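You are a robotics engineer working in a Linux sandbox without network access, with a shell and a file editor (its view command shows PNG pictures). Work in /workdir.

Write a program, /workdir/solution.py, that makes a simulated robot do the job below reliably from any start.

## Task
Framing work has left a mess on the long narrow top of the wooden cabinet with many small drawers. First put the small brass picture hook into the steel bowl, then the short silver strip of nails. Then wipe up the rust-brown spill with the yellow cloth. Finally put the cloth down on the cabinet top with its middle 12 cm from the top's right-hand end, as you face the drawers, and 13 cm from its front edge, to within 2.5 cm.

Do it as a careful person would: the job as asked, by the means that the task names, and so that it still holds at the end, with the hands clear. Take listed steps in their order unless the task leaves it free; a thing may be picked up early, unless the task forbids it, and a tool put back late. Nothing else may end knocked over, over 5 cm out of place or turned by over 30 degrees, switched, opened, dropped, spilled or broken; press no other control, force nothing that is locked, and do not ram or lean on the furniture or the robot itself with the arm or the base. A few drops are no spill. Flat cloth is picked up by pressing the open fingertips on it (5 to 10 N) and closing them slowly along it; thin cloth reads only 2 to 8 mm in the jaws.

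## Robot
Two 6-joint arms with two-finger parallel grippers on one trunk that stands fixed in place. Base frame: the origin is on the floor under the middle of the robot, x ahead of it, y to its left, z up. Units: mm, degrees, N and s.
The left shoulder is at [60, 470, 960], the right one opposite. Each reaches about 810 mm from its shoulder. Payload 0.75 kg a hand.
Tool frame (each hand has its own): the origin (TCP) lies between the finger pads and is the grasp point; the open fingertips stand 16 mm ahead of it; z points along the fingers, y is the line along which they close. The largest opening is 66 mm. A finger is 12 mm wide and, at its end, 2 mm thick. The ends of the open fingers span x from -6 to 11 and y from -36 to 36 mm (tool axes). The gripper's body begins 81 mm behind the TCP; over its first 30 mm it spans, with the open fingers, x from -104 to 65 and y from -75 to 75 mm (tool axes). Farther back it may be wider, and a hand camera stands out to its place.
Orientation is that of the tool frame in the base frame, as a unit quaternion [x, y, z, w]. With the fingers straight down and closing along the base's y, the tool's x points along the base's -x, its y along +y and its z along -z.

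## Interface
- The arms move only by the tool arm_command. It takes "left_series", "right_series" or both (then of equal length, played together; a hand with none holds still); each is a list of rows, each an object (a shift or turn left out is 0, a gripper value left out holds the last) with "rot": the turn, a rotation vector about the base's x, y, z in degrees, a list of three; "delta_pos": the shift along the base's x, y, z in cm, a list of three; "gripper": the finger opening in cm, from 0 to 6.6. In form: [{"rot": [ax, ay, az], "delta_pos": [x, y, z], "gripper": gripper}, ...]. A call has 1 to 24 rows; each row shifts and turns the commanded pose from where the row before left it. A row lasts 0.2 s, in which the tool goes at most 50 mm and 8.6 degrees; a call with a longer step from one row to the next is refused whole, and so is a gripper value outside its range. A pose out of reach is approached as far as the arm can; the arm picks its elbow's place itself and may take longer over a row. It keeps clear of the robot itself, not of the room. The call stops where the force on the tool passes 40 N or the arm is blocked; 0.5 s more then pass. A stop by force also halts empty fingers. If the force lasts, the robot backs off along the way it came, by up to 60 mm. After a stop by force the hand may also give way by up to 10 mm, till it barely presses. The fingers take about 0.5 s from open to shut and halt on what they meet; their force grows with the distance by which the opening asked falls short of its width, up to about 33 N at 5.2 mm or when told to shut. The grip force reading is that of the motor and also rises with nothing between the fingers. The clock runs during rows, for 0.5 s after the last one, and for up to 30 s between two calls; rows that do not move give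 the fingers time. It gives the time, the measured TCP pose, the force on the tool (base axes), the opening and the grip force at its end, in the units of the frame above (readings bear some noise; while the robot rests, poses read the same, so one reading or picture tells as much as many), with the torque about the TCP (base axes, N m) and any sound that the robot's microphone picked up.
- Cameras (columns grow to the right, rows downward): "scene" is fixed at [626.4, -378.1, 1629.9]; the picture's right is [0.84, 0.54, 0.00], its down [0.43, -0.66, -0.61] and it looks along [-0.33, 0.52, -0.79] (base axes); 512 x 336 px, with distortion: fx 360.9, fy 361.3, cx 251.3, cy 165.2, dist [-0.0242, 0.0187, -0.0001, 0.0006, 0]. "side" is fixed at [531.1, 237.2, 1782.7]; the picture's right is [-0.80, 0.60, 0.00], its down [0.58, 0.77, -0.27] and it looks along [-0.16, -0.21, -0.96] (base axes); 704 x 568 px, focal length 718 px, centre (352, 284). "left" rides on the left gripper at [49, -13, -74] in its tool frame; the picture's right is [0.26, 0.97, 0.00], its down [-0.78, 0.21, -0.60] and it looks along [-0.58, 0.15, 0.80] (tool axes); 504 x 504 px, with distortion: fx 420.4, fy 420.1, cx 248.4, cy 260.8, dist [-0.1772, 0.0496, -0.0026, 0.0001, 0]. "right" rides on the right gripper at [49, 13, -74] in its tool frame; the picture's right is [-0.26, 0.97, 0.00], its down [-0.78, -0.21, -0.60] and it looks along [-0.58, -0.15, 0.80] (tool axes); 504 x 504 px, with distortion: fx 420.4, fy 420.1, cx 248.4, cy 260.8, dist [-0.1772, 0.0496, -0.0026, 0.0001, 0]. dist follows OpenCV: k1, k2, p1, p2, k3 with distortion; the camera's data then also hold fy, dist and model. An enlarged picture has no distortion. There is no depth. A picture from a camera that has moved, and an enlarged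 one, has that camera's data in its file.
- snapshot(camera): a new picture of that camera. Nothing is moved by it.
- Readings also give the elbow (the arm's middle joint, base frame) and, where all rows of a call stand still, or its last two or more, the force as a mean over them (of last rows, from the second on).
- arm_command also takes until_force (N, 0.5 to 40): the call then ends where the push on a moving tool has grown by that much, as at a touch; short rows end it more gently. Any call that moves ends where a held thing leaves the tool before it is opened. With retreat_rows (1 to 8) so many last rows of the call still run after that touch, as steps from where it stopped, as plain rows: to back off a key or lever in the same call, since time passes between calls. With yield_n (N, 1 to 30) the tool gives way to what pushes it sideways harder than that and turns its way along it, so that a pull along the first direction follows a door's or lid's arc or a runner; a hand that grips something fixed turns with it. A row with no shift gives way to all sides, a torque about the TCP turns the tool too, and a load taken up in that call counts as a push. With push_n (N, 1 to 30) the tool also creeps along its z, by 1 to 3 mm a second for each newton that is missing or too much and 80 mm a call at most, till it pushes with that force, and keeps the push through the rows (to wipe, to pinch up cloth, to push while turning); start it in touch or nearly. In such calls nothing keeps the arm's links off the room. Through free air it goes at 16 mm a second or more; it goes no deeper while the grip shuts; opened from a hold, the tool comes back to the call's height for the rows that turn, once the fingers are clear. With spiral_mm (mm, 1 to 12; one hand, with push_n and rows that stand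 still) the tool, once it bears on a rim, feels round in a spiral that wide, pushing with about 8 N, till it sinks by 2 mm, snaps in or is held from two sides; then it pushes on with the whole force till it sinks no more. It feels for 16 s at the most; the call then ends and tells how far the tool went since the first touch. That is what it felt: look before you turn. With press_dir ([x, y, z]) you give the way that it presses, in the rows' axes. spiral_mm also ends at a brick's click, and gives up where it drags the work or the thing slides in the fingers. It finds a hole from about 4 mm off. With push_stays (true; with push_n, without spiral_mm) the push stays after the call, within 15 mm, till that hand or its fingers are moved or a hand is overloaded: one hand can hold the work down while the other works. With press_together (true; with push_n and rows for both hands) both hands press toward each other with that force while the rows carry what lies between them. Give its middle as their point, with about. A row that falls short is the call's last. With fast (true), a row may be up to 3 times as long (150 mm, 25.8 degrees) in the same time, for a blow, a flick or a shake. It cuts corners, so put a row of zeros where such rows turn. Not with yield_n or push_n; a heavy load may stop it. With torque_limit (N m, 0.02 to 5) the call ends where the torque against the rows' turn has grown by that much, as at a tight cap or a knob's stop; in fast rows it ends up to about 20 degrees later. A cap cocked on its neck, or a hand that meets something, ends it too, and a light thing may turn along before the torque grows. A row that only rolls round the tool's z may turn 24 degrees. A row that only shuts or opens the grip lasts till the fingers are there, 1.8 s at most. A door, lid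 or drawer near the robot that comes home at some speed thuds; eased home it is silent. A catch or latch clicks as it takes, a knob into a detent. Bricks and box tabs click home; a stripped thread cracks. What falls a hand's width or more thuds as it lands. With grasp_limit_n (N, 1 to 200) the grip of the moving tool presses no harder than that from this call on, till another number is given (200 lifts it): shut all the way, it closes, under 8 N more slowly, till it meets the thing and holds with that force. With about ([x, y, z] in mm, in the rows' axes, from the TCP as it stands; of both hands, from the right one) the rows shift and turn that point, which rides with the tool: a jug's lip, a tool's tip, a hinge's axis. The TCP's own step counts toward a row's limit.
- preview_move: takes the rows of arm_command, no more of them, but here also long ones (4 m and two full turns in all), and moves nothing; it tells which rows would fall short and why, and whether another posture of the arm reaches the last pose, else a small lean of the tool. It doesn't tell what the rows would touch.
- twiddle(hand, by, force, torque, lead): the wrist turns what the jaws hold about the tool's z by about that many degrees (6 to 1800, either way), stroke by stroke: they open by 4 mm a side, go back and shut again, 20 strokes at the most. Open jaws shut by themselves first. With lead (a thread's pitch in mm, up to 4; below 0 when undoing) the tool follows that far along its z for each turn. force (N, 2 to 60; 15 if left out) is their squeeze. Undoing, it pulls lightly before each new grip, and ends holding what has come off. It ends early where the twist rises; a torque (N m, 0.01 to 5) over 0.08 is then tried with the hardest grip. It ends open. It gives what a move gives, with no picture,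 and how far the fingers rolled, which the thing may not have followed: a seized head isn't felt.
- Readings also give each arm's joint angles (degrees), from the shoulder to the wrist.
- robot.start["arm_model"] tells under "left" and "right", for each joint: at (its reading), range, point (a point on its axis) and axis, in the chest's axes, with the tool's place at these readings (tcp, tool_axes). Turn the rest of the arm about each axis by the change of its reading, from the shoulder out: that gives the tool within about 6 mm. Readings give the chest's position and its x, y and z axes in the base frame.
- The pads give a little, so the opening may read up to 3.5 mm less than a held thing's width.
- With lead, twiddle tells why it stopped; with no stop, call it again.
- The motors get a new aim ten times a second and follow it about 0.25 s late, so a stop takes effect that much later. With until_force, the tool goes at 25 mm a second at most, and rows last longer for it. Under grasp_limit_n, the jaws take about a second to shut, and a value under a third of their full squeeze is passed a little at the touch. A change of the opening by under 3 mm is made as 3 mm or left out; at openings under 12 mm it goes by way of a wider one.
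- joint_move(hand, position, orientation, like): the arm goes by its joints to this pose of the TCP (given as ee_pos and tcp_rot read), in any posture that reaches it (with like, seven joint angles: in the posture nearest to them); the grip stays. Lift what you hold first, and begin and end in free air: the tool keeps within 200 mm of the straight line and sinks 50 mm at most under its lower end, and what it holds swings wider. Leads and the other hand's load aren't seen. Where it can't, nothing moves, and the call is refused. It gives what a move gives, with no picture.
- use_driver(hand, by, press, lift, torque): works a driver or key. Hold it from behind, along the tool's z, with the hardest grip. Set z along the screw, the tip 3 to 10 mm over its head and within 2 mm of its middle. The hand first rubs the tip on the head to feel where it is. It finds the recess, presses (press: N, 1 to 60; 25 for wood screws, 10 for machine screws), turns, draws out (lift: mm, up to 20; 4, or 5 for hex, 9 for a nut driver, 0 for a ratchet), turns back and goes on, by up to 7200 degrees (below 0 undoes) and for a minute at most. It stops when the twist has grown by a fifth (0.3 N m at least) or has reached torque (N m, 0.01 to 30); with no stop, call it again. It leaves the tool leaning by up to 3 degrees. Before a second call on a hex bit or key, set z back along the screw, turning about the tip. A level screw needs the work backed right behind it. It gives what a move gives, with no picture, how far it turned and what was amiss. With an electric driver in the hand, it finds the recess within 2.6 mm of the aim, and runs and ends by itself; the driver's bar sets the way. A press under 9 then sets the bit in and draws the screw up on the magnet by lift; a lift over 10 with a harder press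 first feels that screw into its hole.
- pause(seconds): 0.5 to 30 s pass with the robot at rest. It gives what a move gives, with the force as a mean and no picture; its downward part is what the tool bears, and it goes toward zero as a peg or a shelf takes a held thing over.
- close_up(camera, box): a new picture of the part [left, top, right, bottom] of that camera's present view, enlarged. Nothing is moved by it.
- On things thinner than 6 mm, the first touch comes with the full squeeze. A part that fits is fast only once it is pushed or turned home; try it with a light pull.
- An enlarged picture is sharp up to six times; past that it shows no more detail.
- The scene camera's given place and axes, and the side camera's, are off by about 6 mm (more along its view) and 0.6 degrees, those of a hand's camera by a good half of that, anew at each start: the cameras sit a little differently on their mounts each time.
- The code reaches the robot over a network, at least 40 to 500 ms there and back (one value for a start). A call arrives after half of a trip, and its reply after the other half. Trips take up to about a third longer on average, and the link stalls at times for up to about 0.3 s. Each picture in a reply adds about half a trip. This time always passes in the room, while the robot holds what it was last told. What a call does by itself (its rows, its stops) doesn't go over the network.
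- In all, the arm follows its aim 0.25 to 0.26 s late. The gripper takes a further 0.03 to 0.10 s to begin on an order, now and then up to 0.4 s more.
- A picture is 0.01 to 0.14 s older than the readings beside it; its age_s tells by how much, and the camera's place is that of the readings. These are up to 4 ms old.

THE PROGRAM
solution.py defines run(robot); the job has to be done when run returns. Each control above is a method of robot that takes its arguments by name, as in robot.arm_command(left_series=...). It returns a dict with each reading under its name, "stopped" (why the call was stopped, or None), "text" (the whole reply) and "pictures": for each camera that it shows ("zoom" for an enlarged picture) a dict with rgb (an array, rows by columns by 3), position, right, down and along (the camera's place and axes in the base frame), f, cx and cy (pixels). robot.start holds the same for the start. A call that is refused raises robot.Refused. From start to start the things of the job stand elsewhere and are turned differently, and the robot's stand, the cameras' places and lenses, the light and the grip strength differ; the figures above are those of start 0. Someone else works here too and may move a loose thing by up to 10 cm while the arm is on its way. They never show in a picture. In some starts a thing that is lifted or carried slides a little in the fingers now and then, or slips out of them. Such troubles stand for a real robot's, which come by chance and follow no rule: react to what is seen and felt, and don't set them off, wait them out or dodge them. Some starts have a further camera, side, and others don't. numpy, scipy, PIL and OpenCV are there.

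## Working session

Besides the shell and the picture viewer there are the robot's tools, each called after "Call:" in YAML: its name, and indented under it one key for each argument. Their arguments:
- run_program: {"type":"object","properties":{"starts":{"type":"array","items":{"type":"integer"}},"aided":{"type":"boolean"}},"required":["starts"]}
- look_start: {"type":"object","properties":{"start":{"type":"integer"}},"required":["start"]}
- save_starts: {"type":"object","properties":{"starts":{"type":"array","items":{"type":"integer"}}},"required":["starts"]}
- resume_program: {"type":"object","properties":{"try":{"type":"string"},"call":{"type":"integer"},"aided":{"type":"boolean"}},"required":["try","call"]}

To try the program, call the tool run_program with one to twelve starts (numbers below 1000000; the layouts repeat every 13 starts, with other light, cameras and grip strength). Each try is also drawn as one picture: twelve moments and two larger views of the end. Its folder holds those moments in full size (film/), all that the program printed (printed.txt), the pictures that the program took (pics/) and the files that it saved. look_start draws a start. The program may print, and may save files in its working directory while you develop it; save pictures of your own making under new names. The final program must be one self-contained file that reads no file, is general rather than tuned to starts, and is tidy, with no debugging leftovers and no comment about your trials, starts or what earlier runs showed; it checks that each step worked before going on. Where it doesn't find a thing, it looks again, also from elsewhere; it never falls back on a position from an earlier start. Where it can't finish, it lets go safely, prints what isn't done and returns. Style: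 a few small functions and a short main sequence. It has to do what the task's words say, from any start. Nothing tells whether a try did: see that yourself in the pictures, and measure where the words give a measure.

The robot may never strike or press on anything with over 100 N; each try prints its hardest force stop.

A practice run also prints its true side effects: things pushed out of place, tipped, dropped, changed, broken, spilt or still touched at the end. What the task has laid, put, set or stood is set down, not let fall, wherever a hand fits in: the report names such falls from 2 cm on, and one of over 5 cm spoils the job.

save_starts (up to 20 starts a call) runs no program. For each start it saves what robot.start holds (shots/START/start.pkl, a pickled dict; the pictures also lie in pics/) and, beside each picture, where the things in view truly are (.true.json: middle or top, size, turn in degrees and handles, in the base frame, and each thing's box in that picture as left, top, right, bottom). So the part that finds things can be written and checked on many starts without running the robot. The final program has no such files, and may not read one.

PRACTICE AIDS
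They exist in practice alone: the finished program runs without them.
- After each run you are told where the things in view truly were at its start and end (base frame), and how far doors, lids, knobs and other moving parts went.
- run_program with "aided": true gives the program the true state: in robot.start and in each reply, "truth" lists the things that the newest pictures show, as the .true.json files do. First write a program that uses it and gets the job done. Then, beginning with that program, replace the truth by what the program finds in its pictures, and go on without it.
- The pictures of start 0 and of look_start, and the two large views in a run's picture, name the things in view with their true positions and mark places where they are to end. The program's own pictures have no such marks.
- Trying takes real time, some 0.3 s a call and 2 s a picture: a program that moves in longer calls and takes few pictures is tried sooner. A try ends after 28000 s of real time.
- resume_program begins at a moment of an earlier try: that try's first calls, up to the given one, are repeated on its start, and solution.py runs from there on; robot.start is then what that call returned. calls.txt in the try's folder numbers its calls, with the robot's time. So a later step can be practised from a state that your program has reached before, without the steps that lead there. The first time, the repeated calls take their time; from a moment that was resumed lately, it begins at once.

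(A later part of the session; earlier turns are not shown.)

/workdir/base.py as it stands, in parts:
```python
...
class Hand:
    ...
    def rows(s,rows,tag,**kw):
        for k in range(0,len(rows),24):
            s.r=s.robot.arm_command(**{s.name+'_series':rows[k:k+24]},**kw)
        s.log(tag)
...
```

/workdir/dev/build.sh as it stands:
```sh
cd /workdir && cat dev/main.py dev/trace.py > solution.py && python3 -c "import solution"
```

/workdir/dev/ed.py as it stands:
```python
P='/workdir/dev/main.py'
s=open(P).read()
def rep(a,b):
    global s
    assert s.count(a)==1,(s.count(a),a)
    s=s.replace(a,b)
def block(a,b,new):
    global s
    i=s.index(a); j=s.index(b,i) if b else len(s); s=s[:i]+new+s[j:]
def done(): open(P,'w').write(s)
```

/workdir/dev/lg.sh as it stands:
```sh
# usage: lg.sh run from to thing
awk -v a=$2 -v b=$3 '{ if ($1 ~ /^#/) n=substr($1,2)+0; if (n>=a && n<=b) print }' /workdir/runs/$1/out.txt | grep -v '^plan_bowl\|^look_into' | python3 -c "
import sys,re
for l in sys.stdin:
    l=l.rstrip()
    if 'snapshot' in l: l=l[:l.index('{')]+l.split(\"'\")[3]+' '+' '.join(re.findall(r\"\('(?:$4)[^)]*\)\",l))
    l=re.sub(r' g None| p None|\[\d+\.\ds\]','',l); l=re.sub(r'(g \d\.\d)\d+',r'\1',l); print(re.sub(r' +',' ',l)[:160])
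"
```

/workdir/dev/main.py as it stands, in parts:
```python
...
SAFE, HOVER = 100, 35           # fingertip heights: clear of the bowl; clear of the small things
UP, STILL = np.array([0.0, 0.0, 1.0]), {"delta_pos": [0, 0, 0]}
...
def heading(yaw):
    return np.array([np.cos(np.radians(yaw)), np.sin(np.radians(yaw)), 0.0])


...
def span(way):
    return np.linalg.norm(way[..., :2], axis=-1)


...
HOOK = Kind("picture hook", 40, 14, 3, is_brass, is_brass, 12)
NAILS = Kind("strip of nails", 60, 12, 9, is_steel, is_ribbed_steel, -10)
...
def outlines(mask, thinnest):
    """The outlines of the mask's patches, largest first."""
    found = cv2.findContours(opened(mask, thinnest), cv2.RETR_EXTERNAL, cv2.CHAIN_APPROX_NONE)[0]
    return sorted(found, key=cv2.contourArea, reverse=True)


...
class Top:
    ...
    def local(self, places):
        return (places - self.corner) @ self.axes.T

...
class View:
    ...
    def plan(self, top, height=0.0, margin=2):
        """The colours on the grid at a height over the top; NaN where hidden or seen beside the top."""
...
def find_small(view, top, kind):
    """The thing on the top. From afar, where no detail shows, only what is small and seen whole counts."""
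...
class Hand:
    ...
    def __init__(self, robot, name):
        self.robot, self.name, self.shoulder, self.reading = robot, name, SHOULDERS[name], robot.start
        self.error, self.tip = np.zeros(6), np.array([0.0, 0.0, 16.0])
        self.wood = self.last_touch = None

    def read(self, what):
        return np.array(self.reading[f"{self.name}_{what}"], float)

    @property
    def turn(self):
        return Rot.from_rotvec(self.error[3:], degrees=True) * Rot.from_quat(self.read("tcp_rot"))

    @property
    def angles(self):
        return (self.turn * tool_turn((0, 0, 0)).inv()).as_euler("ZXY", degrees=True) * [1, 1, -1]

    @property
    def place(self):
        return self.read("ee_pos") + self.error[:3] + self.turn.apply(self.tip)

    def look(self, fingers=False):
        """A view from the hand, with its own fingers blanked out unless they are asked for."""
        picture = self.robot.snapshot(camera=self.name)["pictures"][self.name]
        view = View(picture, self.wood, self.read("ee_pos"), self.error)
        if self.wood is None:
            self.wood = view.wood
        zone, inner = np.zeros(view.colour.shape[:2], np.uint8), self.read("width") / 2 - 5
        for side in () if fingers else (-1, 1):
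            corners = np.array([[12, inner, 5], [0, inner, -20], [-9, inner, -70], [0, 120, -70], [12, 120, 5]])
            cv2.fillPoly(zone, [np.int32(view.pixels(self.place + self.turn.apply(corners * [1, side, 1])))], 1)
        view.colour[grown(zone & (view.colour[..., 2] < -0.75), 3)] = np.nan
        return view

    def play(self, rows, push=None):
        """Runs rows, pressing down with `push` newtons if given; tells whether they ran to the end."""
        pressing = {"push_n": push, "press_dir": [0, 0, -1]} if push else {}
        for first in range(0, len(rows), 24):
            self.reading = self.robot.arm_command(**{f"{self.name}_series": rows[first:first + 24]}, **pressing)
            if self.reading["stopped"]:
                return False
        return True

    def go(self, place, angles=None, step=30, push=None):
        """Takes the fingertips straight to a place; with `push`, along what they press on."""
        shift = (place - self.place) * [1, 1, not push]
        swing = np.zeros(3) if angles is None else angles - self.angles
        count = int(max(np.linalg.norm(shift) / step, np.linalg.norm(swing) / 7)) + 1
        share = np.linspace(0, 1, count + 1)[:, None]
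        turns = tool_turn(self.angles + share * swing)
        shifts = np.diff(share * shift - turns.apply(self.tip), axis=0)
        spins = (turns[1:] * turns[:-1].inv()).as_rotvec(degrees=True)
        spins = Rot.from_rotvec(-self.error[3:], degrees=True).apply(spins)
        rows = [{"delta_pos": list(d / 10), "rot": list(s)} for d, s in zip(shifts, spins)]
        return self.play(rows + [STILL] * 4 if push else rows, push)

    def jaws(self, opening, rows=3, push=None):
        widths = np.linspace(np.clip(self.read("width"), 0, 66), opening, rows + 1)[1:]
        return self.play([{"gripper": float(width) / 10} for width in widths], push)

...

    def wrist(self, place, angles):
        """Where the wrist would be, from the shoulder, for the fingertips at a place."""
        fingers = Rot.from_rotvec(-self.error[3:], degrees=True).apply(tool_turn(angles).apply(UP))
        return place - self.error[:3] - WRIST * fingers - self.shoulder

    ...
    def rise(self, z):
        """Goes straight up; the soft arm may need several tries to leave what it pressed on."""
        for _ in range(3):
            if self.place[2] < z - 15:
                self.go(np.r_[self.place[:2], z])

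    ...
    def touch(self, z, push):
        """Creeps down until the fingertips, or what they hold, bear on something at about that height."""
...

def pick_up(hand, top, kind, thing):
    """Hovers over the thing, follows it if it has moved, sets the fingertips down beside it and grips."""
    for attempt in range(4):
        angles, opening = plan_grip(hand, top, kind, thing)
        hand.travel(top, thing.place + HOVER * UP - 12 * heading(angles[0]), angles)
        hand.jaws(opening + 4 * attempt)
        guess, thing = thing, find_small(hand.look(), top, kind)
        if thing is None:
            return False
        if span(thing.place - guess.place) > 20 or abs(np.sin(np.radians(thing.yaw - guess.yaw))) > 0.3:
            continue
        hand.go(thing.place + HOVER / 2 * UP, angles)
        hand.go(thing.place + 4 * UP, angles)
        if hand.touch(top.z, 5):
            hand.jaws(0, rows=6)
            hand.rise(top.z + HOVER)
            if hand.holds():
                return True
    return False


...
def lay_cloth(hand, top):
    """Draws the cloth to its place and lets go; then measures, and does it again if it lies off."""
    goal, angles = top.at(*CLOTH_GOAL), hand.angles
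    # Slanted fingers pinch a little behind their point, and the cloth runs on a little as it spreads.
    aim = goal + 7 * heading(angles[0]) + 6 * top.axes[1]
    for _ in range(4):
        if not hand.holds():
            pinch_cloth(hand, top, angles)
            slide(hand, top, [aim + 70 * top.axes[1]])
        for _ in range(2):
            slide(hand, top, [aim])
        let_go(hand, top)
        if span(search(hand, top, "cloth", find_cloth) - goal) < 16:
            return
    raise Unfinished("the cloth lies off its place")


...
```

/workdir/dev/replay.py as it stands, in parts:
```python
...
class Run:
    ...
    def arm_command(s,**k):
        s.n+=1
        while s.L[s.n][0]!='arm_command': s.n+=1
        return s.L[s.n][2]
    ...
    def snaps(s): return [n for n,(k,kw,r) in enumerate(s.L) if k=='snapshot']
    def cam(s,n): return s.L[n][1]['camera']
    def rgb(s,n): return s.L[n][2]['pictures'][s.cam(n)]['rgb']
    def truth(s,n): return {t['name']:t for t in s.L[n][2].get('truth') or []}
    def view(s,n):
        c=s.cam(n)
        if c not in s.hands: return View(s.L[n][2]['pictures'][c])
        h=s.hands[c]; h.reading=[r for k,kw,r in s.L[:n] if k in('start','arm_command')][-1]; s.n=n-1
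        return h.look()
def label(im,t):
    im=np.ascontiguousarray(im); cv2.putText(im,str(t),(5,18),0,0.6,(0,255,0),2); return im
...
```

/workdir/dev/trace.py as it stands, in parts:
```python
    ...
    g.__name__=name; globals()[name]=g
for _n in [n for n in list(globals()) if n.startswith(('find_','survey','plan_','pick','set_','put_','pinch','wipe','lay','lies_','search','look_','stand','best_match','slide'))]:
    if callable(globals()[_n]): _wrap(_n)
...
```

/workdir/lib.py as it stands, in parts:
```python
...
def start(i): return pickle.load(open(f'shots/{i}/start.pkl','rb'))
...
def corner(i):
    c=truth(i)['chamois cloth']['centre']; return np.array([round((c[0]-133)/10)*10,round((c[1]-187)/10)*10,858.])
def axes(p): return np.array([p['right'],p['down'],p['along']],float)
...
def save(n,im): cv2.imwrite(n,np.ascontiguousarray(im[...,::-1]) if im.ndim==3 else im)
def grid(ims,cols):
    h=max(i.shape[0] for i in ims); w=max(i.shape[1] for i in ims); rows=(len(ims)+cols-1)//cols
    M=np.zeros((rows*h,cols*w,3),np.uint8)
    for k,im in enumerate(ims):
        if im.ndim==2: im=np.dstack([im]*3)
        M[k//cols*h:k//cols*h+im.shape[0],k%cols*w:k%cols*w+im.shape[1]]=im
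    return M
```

```bash
cd /workdir && cat > dev/tr.py <<'EOF'
import pickle,sys,numpy as np
np.set_printoptions(precision=0,suppress=True,linewidth=220)
L=pickle.load(open(f'/workdir/runs/{sys.argv[1]}/log.pkl','rb'))
for n in range(int(sys.argv[2]),int(sys.argv[3])+1):
    k,kw,r=L[n]
    if k!='arm_command': continue
    h='left' if 'left_series' in kw else 'right'
    t=[(t['centre'],t.get('yaw'),t.get('tilt')) for t in r.get('truth') or [] if t['name'].startswith(sys.argv[4])]
    print(n,r['clock'],np.array(r[h+'_ee_pos']),r[h+'_width'],r[h+'_gripper_force'],t,(r['stopped'] or '')[:60],[l for l in r['text'].split('\n') if 'sound' in l or 'heard' in l])
EOF
python3 dev/tr.py 018_start24 41 49 pict; python3 dev/tr.py 018_start22 35 43 pict;  python3 dev/tr.py 018_start23 35 42 pict; python3 -c "
exec(open('dev/replay.py').read())
R=Run('018_start24',False); print(R.L[47][2]['stopped']); print(list(R.L[47][2]['pictures']))
save('v/a.png',grid([label(cv2.resize(x,(400,400)),n) for n,x in ((36,R.rgb(36)),(43,R.L[43][2]['pictures']['left']['rgb']),(46,R.rgb(46)))],3))"
```

```text
41 54.8 [542. 104. 871.] 12.8 32.6 [([539.0, 83.0, 865.0], 65.0, 2)]  []
42 55.9 [539. 106. 880.] 12.8 32.9 [([535.0, 85.0, 874.0], 65.0, 0)]  []
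43 56.7 [540. 106. 904.] 12.8 32.4 [([535.0, 84.0, 898.0], 65.0, 0)]  []
44 57.9 [544. 103. 977.] 12.8 32.7 [([537.0, 81.0, 972.0], 64.0, 0)]  []
45 60.6 [ 402.  273. 1010.] 12.6 33.4 [([408.0, 256.0, 990.0], 124.0, 26)]  []
47 62.9 [432. 276. 986.] 0.0 25.5 [([221.0, 52.0, 46.0], -114.0, 165)] stopped in row 2 (left hand): the held thing left the tool;  ['heard: thud']
48 63.7 [435. 273. 982.] 0.0 25.6 [([216.0, 53.0, 45.0], -120.0, 164)]  []
49 64.7 [440. 269. 954.] 0.0 25.8 [([211.0, 54.0, 44.0], -127.0, 163)]  []
35 39.3 [436. 108. 886.] 14.4 0.1 [([430.0, 108.0, 865.0], 15.0, 0)]  []
36 40.1 [436. 108. 898.] 14.4 0.1 [([430.0, 108.0, 865.0], 15.0, 0)]  []
37 41.3 [439. 105. 968.] 14.4 0.0 [([430.0, 108.0, 865.0], 15.0, 0)]  []
38 43.4 [557. 208. 981.] 14.4 0.0 [([430.0, 108.0, 865.0], 15.0, 0)]  []
40 45.1 [598. 196. 980.] 14.4 0.1 [([430.0, 108.0, 865.0], 15.0, 0)]  []
41 46.1 [603. 198. 940.] 14.4 0.1 [([430.0, 108.0, 865.0], 15.0, 0)]  []
42 47.7 [600. 196. 882.] 14.0 0.1 [([430.0, 108.0, 865.0], 15.0, 0)]  []
43 49.9 [600. 195. 882.] 14.0 0.2 [([430.0, 108.0, 865.0], 15.0, 0)]  []
35 51.0 [423.  93. 877.] 13.0 29.5 [([413.0, 88.0, 865.0], 2.0, 0)]  []
36 52.2 [420.  95. 890.] 13.0 29.4 [([410.0, 91.0, 878.0], 2.0, 2)]  []
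37 53.2 [420.  96. 901.] 13.0 29.4 [([410.0, 91.0, 890.0], 2.0, 3)]  []
38 54.6 [423.  92. 976.] 13.0 29.6 [([413.0, 88.0, 965.0], 3.0, 3)]  []
39 56.9 [453. 198. 988.] 0.0 26.0 [([403.0, 155.0, 865.0], -42.0, 0)] stopped in row 5 (left hand): the held thing left the tool;  ['heard: thud']
40 58.1 [463. 233. 975.] 0.0 26.3 [([403.0, 155.0, 865.0], -42.0, 0)]  []
42 60.9 [463. 235. 975.] 23.0 0.0 [([403.0, 155.0, 865.0], -42.0, 0)]  []
stopped in row 2 (left hand): the held thing left the tool; the commanded pose is now the measured one
[]Traceback (most recent call last):
  File "<string>", line 4, in <module>
    save('v/a.png',grid([label(cv2.resize(x,(400,400)),n) for n,x in ((36,R.rgb(36)),(43,R.L[43][2]['pictures']['left']['rgb']),(46,R.rgb(46)))],3))
                                                                                         ~~~~~~~~~~~~~~~~~~~~~~^^^^^^^^
KeyError: 'left'
```

View /workdir/v/a.png

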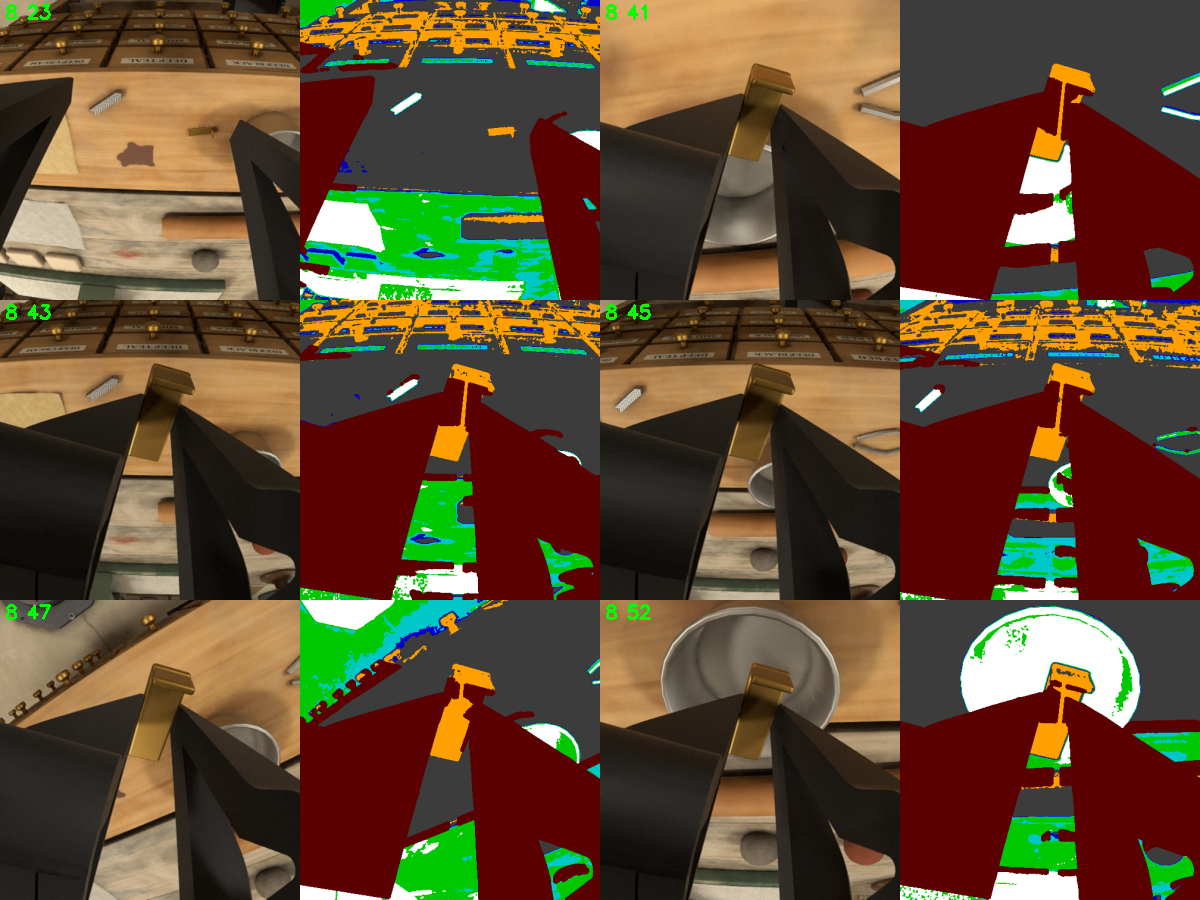

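```bash
cd /workdir && python3 -c "
exec(open('dev/replay.py').read())
R=Run('018_start24',False); S=Run('018_start26',False); Q=Run('018_start28',False)
f=lambda R:[n for n in R.snaps() if R.cam(n)=='left' and R.truth(n).get('picture hook',{}).get('centre',[0,0,0])[2]>940][0]
save('v/a.png',grid([label(cv2.resize(x[20:320,100:400],(300,300)),n) for n,x in ((36,R.rgb(36)),(46,R.rgb(46)),('s26',S.rgb(f(S))),('s28',Q.rgb(f(Q))))],4))
print(R.truth(36)['picture hook'])"; sh dev/lg.sh 018_start22 29 35 'pict'; sh dev/lg.sh 018_start23 29 36 'pict' | grep '#3[3-6]\|plan'
```

```text
{'name': 'picture hook', 'centre': [541.0, 85.0, 865.0], 'size': [40.0, 14.0, 14.0], 'yaw': 62.0, 'tilt': 0, 'foot_top_z': [858.0, 872.0]}
 #29 t31.8 l n3 d [0 0 0] g 3.0 -> [426.6 98.5 895. ] [16. -1.1 0.1] F [ 1 -1 6] w 30.0
 #30 snapshot left ('pictu', [431.0, 102.0, 865.0], 17.0, 0)
0.89 find_small (View, pictu) => ([432.9 108.1 856.1], 15.04) 
 #31 t34.2 l n1 d [ 6.4 9.3 -21.5] -> [432.3 106.6 875.5] [16. -0.1 0.1] F [ 3 -4 6] w 30.0
 #32 t35.0 l n1 d [ 0.6 1.5 -15.5] -> [433.4 107.6 864.1] [15.4 -0.3 0.2] F [ 6 -6 14] w 30.8
 #33 t37.2 l n8 d [0 0 0] p 5 -> [433.3 107.8 864.1] [15.4 -0.3 0.1] F [-2 2 11] w 30.4
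 #34 t38.5 l n6 d [0 0 0] g 0.0 -> [432.5 111.4 864.2] [15.2 0.4 -0.3] F [-3 3 1] w 13.7 stopped in row 4 (left hand): the force on the tool passed its limit at
 #35 t39.3 l n1 d [ 0. 0. 26.9] -> [430.6 113.2 875.8] [15.3 1.7 -0.9] F [-4 3 -8] w 14.4
 #33 t45.9 l n8 d [0 0 0] p 5 -> [419.4 89.8 858.4] [ 3.5 -0.8 0.4] F [-1 0 6] w 30.7
 #34 t48.3 l n8 d [0 0 0] p 5 -> [419.4 89.9 858.4] [ 3.5 -0.8 0.4] F [ 0 -2 9] w 30.7
 #35 t51.0 l n6 d [0 0 0] g 0.0 -> [420. 90.7 858. ] [ 3.6 -0.8 0.4] F [ 4 -5 8] w 13.0
 #36 t52.2 l n2 d [ 0. 0. 32.1] -> [416.6 93.6 870.9] [ 3.6 0.8 -0.9] F [-7 6 -6] w 13.0
```

View /workdir/v/a.png

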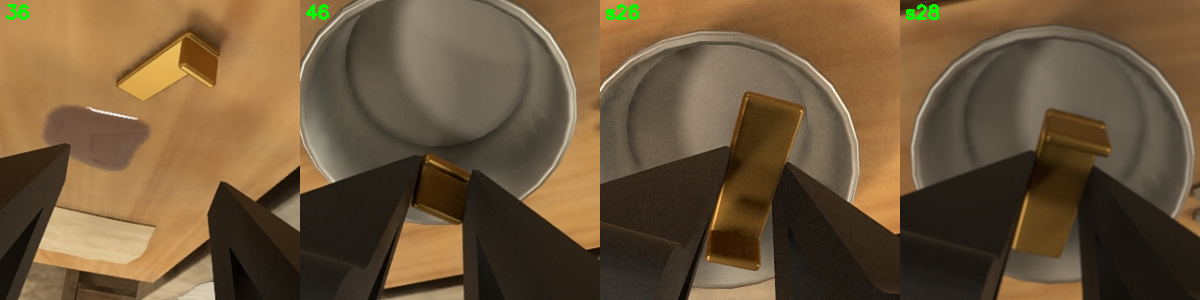

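```bash
cd /workdir && python3 - <<'EOF'
import pickle
T={}
for s,a,b in ((23,35,41),(24,41,49)):
    L=pickle.load(open(f'runs/018_start{s}/log.pkl','rb'))
    T[L[a][2]['clock']]=[(k,{x:[{p:([float(z) for z in q] if isinstance(q,list) else q) for p,q in r.items()} for r in y] if x.endswith('series') else y for x,y in kw.items()}) for k,kw,r in L[a+1:b+1]]
open('solution.py','w').write(f'''T={T!r}
def run(robot):
    c=robot.start['clock']
    for k,kw in T[min(T,key=lambda t:abs(t-c))]:
        if k!='arm_command': robot.pause(seconds=1); continue
        r=robot.arm_command(**kw,grasp_limit_n=10)
        print(r['clock'],r['left_ee_pos'],r['left_width'],r['left_gripper_force'],[t['centre'] for t in r['truth'] if t['name'][:4]=='pict'],(r['stopped'] or '')[:30])
''')
EOF
```

```text
(no output)
```

Call:
resume_program:
  try: "018_start23"
  call: 35
  aided: true

```text
start 23: the program ran to its end; ended at 60 s after 6 calls; force stops 0; side effects: none; picture: runs/019_start23/film.png
truly, at the start (base frame, mm): picture hook middle [412.0, 87.0, 865.0], turned 5.0 degrees; weighing bowl middle [487.0, 209.0, 888.0], turned -18.0 degrees; nail strip middle [385.0, 16.0, 863.0], turned 99.0 degrees; chamois cloth middle [493.0, -173.0, 859.0], its own corners [[415.0, -90.0, 864.0], [410.0, -246.0, 859.0], [567.0, -254.0, 860.0], [572.0, -96.0, 859.0]], 100% lying open; glaze library top top [490.0, 450.0, 858.0], turned -90.0 degrees; deep cream drawer middle [447.0, -103.0, 780.0], slid to 0.0 (shut 0.0, open 172.0); deep grey drawer middle [447.0, -261.0, 780.0], slid to 0.0 (shut 0.0, open 172.0); deep teal drawer middle [447.0, 55.0, 780.0], slid to 0.0 (shut 0.0, open 172.0); deep black drawer middle [447.0, 213.0, 780.0], slid to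 0.0 (shut 0.0, open 172.0); mid cream drawer middle [447.0, -103.0, 687.0], slid to 0.0 (shut 0.0, open 172.0); mid teal drawer middle [447.0, 55.0, 687.0], slid to 0.0 (shut 0.0, open 172.0); mid grey drawer middle [447.0, -261.0, 687.0], slid to 0.0 (shut 0.0, open 172.0)
truly, at the end (base frame, mm): picture hook middle [553.0, 124.0, 865.0], turned 14.0 degrees; weighing bowl middle [487.0, 209.0, 888.0], turned -18.0 degrees; nail strip middle [385.0, 16.0, 863.0], turned 99.0 degrees; chamois cloth middle [493.0, -173.0, 859.0], its own corners [[415.0, -90.0, 864.0], [410.0, -246.0, 859.0], [567.0, -254.0, 860.0], [572.0, -96.0, 859.0]], 100% lying open; glaze library top top [490.0, 450.0, 858.0], turned -90.0 degrees; deep black drawer middle [447.0, 213.0, 780.0], slid to 0.0 (shut 0.0, open 172.0); deep red drawer middle [447.0, 371.0, 780.0], slid to 0.0 (shut 0.0, open 172.0); dipping tongs middle [488.0, 474.0, 862.0], turned -90.0 degrees; dipping tongs leg middle [491.0, 471.0, 862.0], turned to 0.0 degrees (shut 0.0, open 40.0); rolling pin middle [710.0, 250.0, 886.0], turned 92.0 degrees; deep teal drawer middle [447.0, 55.0, 780.0], slid to 0.0 (shut 0.0, open 172.0); mid black drawer middle [447.0, 213.0, 687.0], slid to 0.0 (shut 0.0, open 172.0); mid red drawer middle [447.0, 371.0, 687.0], slid to 0.0 (shut 0.0, open 172.0); mid teal drawer middle [447.0, 55.0, 687.0], slid to 0.0 (shut 0.0, open 172.0); deep yellow drawer middle [447.0, 529.0, 780.0], slid to 0.0 (shut 0.0, open 172.0); deep grey drawer middle [447.0, -261.0, 780.0], slid to 0.0 (shut 0.0, open 172.0)
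truly, parts that move: deep cream drawer slides from 0 (shut) to 172 (open) mm: 0 at the start, 0 to 0 on the way, 0 at the end; deep grey drawer slides from 0 (shut) to 172 (open) mm: 0 at the start, 0 to 0 on the way, 0 at the end; deep teal drawer slides from 0 (shut) to 172 (open) mm: 0 at the start, 0 to 0 on the way, 0 at the end; deep black drawer slides from 0 (shut) to 172 (open) mm: 0 at the start, 0 to 0 on the way, 0 at the end; mid cream drawer slides from 0 (shut) to 172 (open) mm: 0 at the start, 0 to 0 on the way, 0 at the end; mid teal drawer slides from 0 (shut) to 172 (open) mm: 0 at the start, 0 to 0 on the way, 0 at the end; mid grey drawer slides from 0 (shut) to 172 (open) mm: 0 at the start, 0 to 0 on the way, 0 at the end; soft grey drawer slides from 0 (shut) to 172 (open) mm: 0 at the start, 0 to 0 on the way, 0 at the end
52.1 [419.7, 95.5, 888.8] 13.2 10.7 [[410.0, 91.0, 877.0]] 
53.2 [419.9, 94.9, 902.5] 13.2 11.2 [[410.0, 91.0, 891.0]] 
54.6 [422.5, 92.7, 975.0] 13.2 11.7 [[412.0, 88.0, 963.0]] 
57.0 [456.4, 205.0, 988.7] 0.0 19.7 [[553.0, 124.0, 865.0]] stopped in row 5 (left hand): 
58.2 [465.8, 241.4, 976.0] 0.0 20.6 [[553.0, 124.0, 865.0]]
```

Call:
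resume_program:
  try: "018_start24"
  call: 41
  aided: true

```text
start 24: the program ran to its end; ended at 65 s after 8 calls; force stops 0; side effects: picture hook is still touched; picture: runs/020_start24/film.png
truly, at the start (base frame, mm): picture hook middle [451.0, 78.0, 865.0], turned 65.0 degrees; weighing bowl middle [433.0, 255.0, 888.0], turned -166.0 degrees; nail strip middle [386.0, 107.0, 863.0], turned -125.0 degrees; chamois cloth middle [493.0, -173.0, 859.0], its own corners [[415.0, -90.0, 864.0], [410.0, -246.0, 859.0], [567.0, -254.0, 860.0], [572.0, -96.0, 859.0]], 100% lying open; glaze library top top [490.0, 450.0, 858.0], turned -90.0 degrees; deep cream drawer middle [447.0, -103.0, 780.0], slid to 0.0 (shut 0.0, open 172.0); deep teal drawer middle [447.0, 55.0, 780.0], slid to 0.0 (shut 0.0, open 172.0); deep grey drawer middle [447.0, -261.0, 780.0], slid to 0.0 (shut 0.0, open 172.0); deep black drawer middle [447.0, 213.0, 780.0], slid to 0.0 (shut 0.0, open 172.0)
truly, at the end (base frame, mm): picture hook middle [451.0, 249.0, 933.0], turned 120.0 degrees; weighing bowl middle [433.0, 255.0, 888.0], turned -166.0 degrees; nail strip middle [386.0, 107.0, 863.0], turned -125.0 degrees; chamois cloth middle [493.0, -173.0, 859.0], its own corners [[415.0, -90.0, 864.0], [410.0, -246.0, 859.0], [567.0, -254.0, 860.0], [572.0, -96.0, 859.0]], 100% lying open; glaze library top top [490.0, 450.0, 858.0], turned -90.0 degrees; deep black drawer middle [447.0, 213.0, 780.0], slid to 0.0 (shut 0.0, open 172.0); deep red drawer middle [447.0, 371.0, 780.0], slid to 0.0 (shut 0.0, open 172.0); dipping tongs middle [488.0, 474.0, 862.0], turned -90.0 degrees; dipping tongs leg middle [491.0, 471.0, 862.0], turned to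 0.0 degrees (shut 0.0, open 40.0); mid black drawer middle [447.0, 213.0, 687.0], slid to 0.0 (shut 0.0, open 172.0); deep teal drawer middle [447.0, 55.0, 780.0], slid to 0.0 (shut 0.0, open 172.0); rolling pin middle [710.0, 250.0, 886.0], turned 92.0 degrees; mid red drawer middle [447.0, 371.0, 687.0], slid to 0.0 (shut 0.0, open 172.0); deep yellow drawer middle [447.0, 529.0, 780.0], slid to 0.0 (shut 0.0, open 172.0); mid teal drawer middle [447.0, 55.0, 687.0], slid to 0.0 (shut 0.0, open 172.0); soft black drawer middle [447.0, 213.0, 594.0], slid to 0.0 (shut 0.0, open 172.0)
truly, parts that move: deep cream drawer slides from 0 (shut) to 172 (open) mm: 0 at the start, 0 to 0 on the way, 0 at the end; deep teal drawer slides from 0 (shut) to 172 (open) mm: 0 at the start, 0 to 0 on the way, 0 at the end; deep grey drawer slides from 0 (shut) to 172 (open) mm: 0 at the start, 0 to 0 on the way, 0 at the end; deep black drawer slides from 0 (shut) to 172 (open) mm: 0 at the start, 0 to 0 on the way, 0 at the end; mid grey drawer slides from 0 (shut) to 172 (open) mm: 0 at the start, 0 to 0 on the way, 0 at the end; mid cream drawer slides from 0 (shut) to 172 (open) mm: 0 at the start, 0 to 0 on the way, 0 at the end; soft grey drawer slides from 0 (shut) to 172 (open) mm: 0 at the start, 0 to 0 on the way, 0 at the end; mid teal drawer slides from 0 (shut) to 172 (open) mm: 0 at the start, 0 to 0 on the way, 0 at the end
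55.9 [538.9, 106.1, 881.0] 13.2 11.4 [[534.0, 85.0, 875.0]] 
57.0 [539.4, 105.8, 904.2] 13.2 11.2 [[534.0, 84.0, 899.0]] 
58.2 [543.8, 103.2, 976.9] 13.2 11.4 [[537.0, 81.0, 972.0]] 
60.9 [401.9, 273.8, 1009.3] 13.2 11.2 [[408.0, 256.0, 990.0]] 
63.5 [430.9, 275.4, 986.6] 13.0 10.8 [[438.0, 257.0, 968.0]] 
64.4 [437.7, 271.4, 979.3] 13.0 10.6 [[445.0, 253.0, 960.0]] 
65.4 [444.0, 267.1, 951.8] 13.0 10.2 [[451.0, 249.0, 933.0]]
```

```bash
cd /workdir && cat > solution.py <<'EOF'
def run(robot):
    def go(rows,**k):
        r=robot.arm_command(left_series=rows,**k)
        print(r['clock'],r['left_ee_pos'],r['left_width'],r['left_gripper_force'],[t['centre'] for t in r['truth'] if t['name'][:4]=='pict'],(r['stopped'] or '')[:30]); return r
    r=go([{'delta_pos':[0,0,3.7]}]*3+[{'delta_pos':[2.4,4.1,0]}]*3,grasp_limit_n=15)
    for k in range(10):
        if r['left_width']>1: r=go([{'delta_pos':[0,1.2*(-1)**k,0.1]}]*1+[{'delta_pos':[0,0,0]}]*1)
    go([{'gripper':3}]*3); go([{'delta_pos':[0,0,3]}]*3)
EOF
```

```text
(no output)
```

Call:
resume_program:
  try: "018_start23"
  call: 35
  aided: true

```text
start 23: the program ran to its end; ended at 68 s after 13 calls; force stops 0; side effects: none; picture: runs/021_start23/film.png
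truly, at the start (base frame, mm): picture hook middle [412.0, 87.0, 865.0], turned 5.0 degrees; weighing bowl middle [487.0, 209.0, 888.0], turned -18.0 degrees; nail strip middle [385.0, 16.0, 863.0], turned 99.0 degrees; chamois cloth middle [493.0, -173.0, 859.0], its own corners [[415.0, -90.0, 864.0], [410.0, -246.0, 859.0], [567.0, -254.0, 860.0], [572.0, -96.0, 859.0]], 100% lying open; glaze library top top [490.0, 450.0, 858.0], turned -90.0 degrees; deep cream drawer middle [447.0, -103.0, 780.0], slid to 0.0 (shut 0.0, open 172.0); deep grey drawer middle [447.0, -261.0, 780.0], slid to 0.0 (shut 0.0, open 172.0); deep teal drawer middle [447.0, 55.0, 780.0], slid to 0.0 (shut 0.0, open 172.0); deep black drawer middle [447.0, 213.0, 780.0], slid to 0.0 (shut 0.0, open 172.0); mid cream drawer middle [447.0, -103.0, 687.0], slid to 0.0 (shut 0.0, open 172.0); mid teal drawer middle [447.0, 55.0, 687.0], slid to 0.0 (shut 0.0, open 172.0); mid grey drawer middle [447.0, -261.0, 687.0], slid to 0.0 (shut 0.0, open 172.0)
truly, at the end (base frame, mm): picture hook middle [483.0, 212.0, 871.0], turned 5.0 degrees; weighing bowl middle [487.0, 209.0, 888.0], turned -18.0 degrees; nail strip middle [385.0, 16.0, 863.0], turned 99.0 degrees; chamois cloth middle [493.0, -173.0, 859.0], its own corners [[415.0, -90.0, 864.0], [410.0, -246.0, 859.0], [567.0, -254.0, 860.0], [572.0, -96.0, 859.0]], 100% lying open; glaze library top top [490.0, 450.0, 858.0], turned -90.0 degrees; rolling pin middle [710.0, 250.0, 886.0], turned 92.0 degrees; deep black drawer middle [447.0, 213.0, 780.0], slid to 0.0 (shut 0.0, open 172.0); dipping tongs leg middle [491.0, 471.0, 862.0], turned to 0.0 degrees (shut 0.0, open 40.0); dipping tongs middle [488.0, 474.0, 862.0],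 turned -90.0 degrees; deep teal drawer middle [447.0, 55.0, 780.0], slid to 0.0 (shut 0.0, open 172.0); deep red drawer middle [447.0, 371.0, 780.0], slid to 0.0 (shut 0.0, open 172.0); deep grey drawer middle [447.0, -261.0, 780.0], slid to 0.0 (shut 0.0, open 172.0); deep cream drawer middle [447.0, -103.0, 780.0], slid to 0.0 (shut 0.0, open 172.0); mid teal drawer middle [447.0, 55.0, 687.0], slid to 0.0 (shut 0.0, open 172.0); deep yellow drawer middle [447.0, 529.0, 780.0], slid to 0.0 (shut 0.0, open 172.0)
truly, parts that move: deep cream drawer slides from 0 (shut) to 172 (open) mm: 0 at the start, 0 to 0 on the way, 0 at the end; deep grey drawer slides from 0 (shut) to 172 (open) mm: 0 at the start, 0 to 0 on the way, 0 at the end; deep teal drawer slides from 0 (shut) to 172 (open) mm: 0 at the start, 0 to 0 on the way, 0 at the end; deep black drawer slides from 0 (shut) to 172 (open) mm: 0 at the start, 0 to 0 on the way, 0 at the end; mid cream drawer slides from 0 (shut) to 172 (open) mm: 0 at the start, 0 to 0 on the way, 0 at the end; mid teal drawer slides from 0 (shut) to 172 (open) mm: 0 at the start, 0 to 0 on the way, 0 at the end; mid grey drawer slides from 0 (shut) to 172 (open) mm: 0 at the start, 0 to 0 on the way, 0 at the end; soft teal drawer slides from 0 (shut) to 172 (open) mm: 0 at the start, 0 to 0 on the way, 0 at the end
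53.0 [495.7, 212.0, 967.1] 13.2 16.7 [[486.0, 209.0, 956.0]] 
54.1 [494.8, 224.4, 968.9] 13.2 17.2 [[486.0, 221.0, 958.0]] 
55.3 [494.9, 216.2, 977.6] 13.2 16.8 [[486.0, 213.0, 967.0]] 
56.5 [494.8, 224.0, 970.8] 13.2 17.3 [[485.0, 221.0, 960.0]] 
57.8 [494.1, 216.5, 978.3] 13.2 17.3 [[485.0, 213.0, 967.0]] 
58.9 [494.5, 224.1, 972.8] 13.2 17.3 [[485.0, 221.0, 962.0]] 
60.1 [494.2, 216.6, 981.2] 13.2 17.5 [[485.0, 213.0, 970.0]] 
61.3 [494.3, 223.9, 974.6] 13.2 17.4 [[485.0, 221.0, 964.0]] 
62.5 [494.3, 216.2, 983.6] 13.2 17.2 [[485.0, 213.0, 973.0]] 
63.7 [494.9, 223.4, 978.7] 13.2 17.6 [[486.0, 220.0, 968.0]] 
64.9 [494.4, 216.1, 986.5] 13.2 17.4 [[485.0, 213.0, 976.0]] 
66.7 [494.1, 215.4, 987.2] 30.0 0.0 [[483.0, 212.0, 871.0]] 
68.2 [495.9, 215.3, 1083.5] 30.0 0.0 [[483.0, 212.0, 871.0]]
```

```bash
cd /workdir && cat > dev/t13.py <<'EOF'
exec(open('dev/replay.py').read())
import sys
ims=[]
for a in sys.argv[1:]:
    d,ns=a.split(':'); R=Run(d); R.top.bowl=np.array([500,880,858])
    for n in ns.split(','):
        kind=NAILS if n[-1]=='n' else HOOK; low='t' in n; n=int(n.strip('nt'))
        v=R.view(n); h=R.hands['left']
        if low: kind=kind._replace(height=kind.height+h.place[2]-R.top.z)
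        v2=R.view(n); v2.colour=np.float32(R.rgb(n)); im=np.uint8(np.nan_to_num(np.moveaxis(v2.plan(R.top,kind.height,-30),0,-1))).copy()
        m=kind.from_near(*v.plan(R.top,kind.height)); t=find_small(v,R.top,kind); c=np.int32(R.top.local(h.place)[:2]+(60,30))
        cut=lambda x:cv2.resize(np.ascontiguousarray(x[c[0]-50:c[0]+50,c[1]-50:c[1]+50]),(300,300),interpolation=cv2.INTER_NEAREST)
        im=cut(im); cv2.drawContours(im,outlines(cut(np.uint8(m)),1),-1,(0,0,255),1); cv2.circle(im,(151,151),3,(255,0,0),-1)
        if t:
            p=(R.top.local(t.place)[:2]+(60,30)-c+50.5)*3; cv2.drawContours(im,[np.int32(cv2.boxPoints(((p[1],p[0]),(kind.width*3,kind.length*3),R.top.yaw-t.yaw)))],-1,(0,255,0),1)
        ims.append(label(im,f'{d[9:]} {n} L{h.angles[2]:.0f}'))
save('v/a.png',grid(ims,min(5,len(ims))))
EOF
python3 dev/t13.py 018_start24:30,36 018_start23:30 018_start27:32; grep -B1 'find_small (View, pictu' runs/018_start2{3,7}/out.txt | grep -o 'start2.\|#[0-9]* snap' | paste -s | cut -c1-200
```

```text
start23	#26 snap	start23	start23	#30 snap	start23	start23	#48 snap	start23	start23	#52 snap	start23	start27	#29 snap	start27	start27	#33 snap	start27Traceback (most recent call last):
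  File "/workdir/dev/t13.py", line 8, in <module>
    v=R.view(n); h=R.hands['left']
  File "<string>", line 23, in view
  File "<string>", line 19, in cam
KeyError: 'camera'
```

View /workdir/v/a.png

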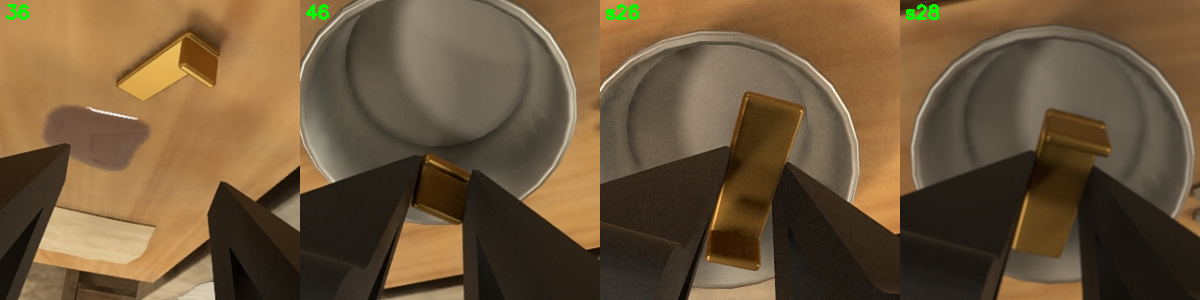

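```bash
cd /workdir && python3 dev/t13.py 018_start24:30,36 018_start23:30 018_start27:33 && echo ok
```

```text
ok
```

View /workdir/v/a.png

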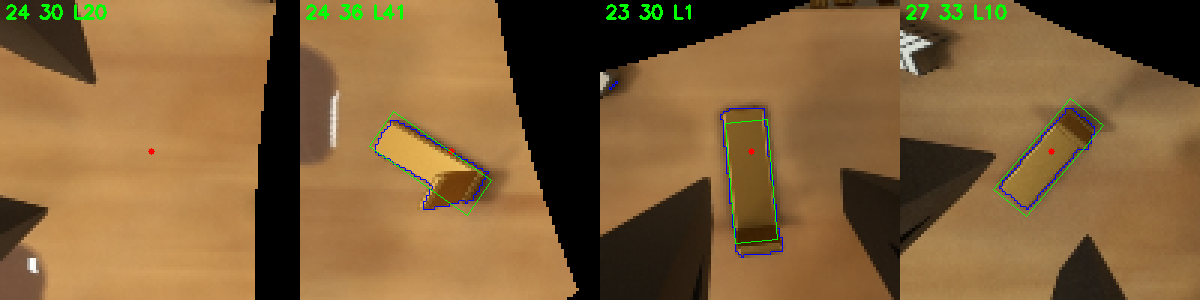

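```bash
cd /workdir && python3 - <<'EOF'
import pickle,glob
for d in sorted(glob.glob('runs/018*')):
    L=pickle.load(open(d+'/log.pkl','rb'))
    f=[(r['right_width'],r['right_gripper_force']) for k,kw,r in L if 'right_series' in kw and 0.6<r['right_width']<25]
    g=[(r['left_width'],r['left_gripper_force']) for k,kw,r in L if 'left_series' in kw and 0.6<r['left_width']<20]
    print(d[-2:],min(f,default=0),min([x[1] for x in f],default=0),sorted({x[0] for x in g}),end=' | ')
EOF
cat > /tmp/e.py <<'EOF'
exec(open('/workdir/dev/ed.py').read())
block('    def play(self, rows, push=None):','    def go(self', '''    def play(self, rows, push=None, **options):
        """Runs rows, pressing down with `push` newtons if given; tells whether they ran to the end."""
        if push:
            options.update(push_n=push, press_dir=[0, 0, -1])
        for first in range(0, len(rows), 24):
            self.reading = self.robot.arm_command(**{f"{self.name}_series": rows[first:first + 24]}, **options)
            if self.reading["stopped"]:
                return False
        return True

''')
block('    def jaws(self','    def wrist(','''    def jaws(self, opening, rows=3, **options):
        """Opens or shuts the fingers evenly, and goes on if a stop has halted them."""
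        for _ in range(3):
            widths = np.linspace(np.clip(self.read("width"), 0, 66), opening, rows + 1)[1:]
            if self.play([{"gripper": float(width) / 10} for width in widths], **options):
                return True
        return False

    def holds(self):
        return bool(0.6 < self.read("width") < 25 and self.read("gripper_force") > 4)

''')
rep('''    def look(self, fingers=False):''','''    @property
    def toe(self):
        """Where the fingertips bear on the top: leaning ones do so with their rear corner."""
        return self.place + self.turn.apply([np.clip(self.angles[2] / 3, 0, 7), 0, 0])

    def look(self, fingers=False):''')
rep('''def pick_up(hand''','''def straddle(hand, top, kind, thing, angles):
    """Sets the open fingertips down on both sides of the thing, and again if they are seen off its middle."""
    for _ in range(3):
        hand.rise(top.z + HOVER)
        aim = thing.place + hand.place - hand.toe
        hand.go(aim + HOVER / 2 * UP, angles)
        hand.go(aim + 4 * UP, angles)
        if not hand.touch(top.z, 5):
            return False
        thing = find_small(hand.look(), top, kind._replace(height=kind.height + hand.toe[2] - top.z))
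        if thing is None or span(thing.place - hand.toe) < 7:
            break
    return True


def pick_up(hand''')
rep('''follows it if it has moved, sets the fingertips down beside it and grips."""''','''follows it if it has moved, and grips it lightly by its middle."""''')
rep('''        hand.go(thing.place + HOVER / 2 * UP, angles)
        hand.go(thing.place + 4 * UP, angles)
        if hand.touch(top.z, 5):
            hand.jaws(0, rows=6)
''','''        if straddle(hand, top, kind, thing, angles):
            hand.jaws(0, rows=6, grasp_limit_n=14)
''')
rep('''    # Slanted fingers pinch a little behind their point, and the cloth runs on a little as it spreads.
    aim = goal + 7 * heading(angles[0]) + 6 * top.axes[1]
''','''    aim = goal + hand.place - hand.toe + 5 * top.axes[1]     # the cloth runs on a little as it spreads
''')
done()
EOF
python3 /tmp/e.py && sed -i "s/'slide'))\]/'slide','straddle'))]/" dev/trace.py && sh dev/build.sh
```

```text
20 (3.6, 3.9) 3.9 [10.8, 13.0] | 21 (2.2, 28.0) 28.0 [11.0, 13.0] | 22 (3.5, 5.2) 5.2 [10.9, 12.9, 13.3, 13.7, 14.0, 14.4] | 23 (2.2, 32.4) 32.4 [10.8, 13.0] | 24 0 0 [12.6, 12.8] | 25 (3.4, 4.2) 4.2 [10.8, 12.7, 12.8, 12.9] | 26 (2.2, 32.7) 32.7 [10.9, 12.9, 13.7] | 27 (2.8, 5.4) 5.4 [10.8, 12.9] | 28 (2.3, 27.9) 27.9 [11.0, 12.9] | 29 (2.2, 32.7) 32.7 [10.8, 13.0, 13.3] | 30 (4.6, 4.8) 4.1 [10.9, 11.0, 12.9] | 31 (2.5, 7.1) 7.1 [11.0, 13.0] | 
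```

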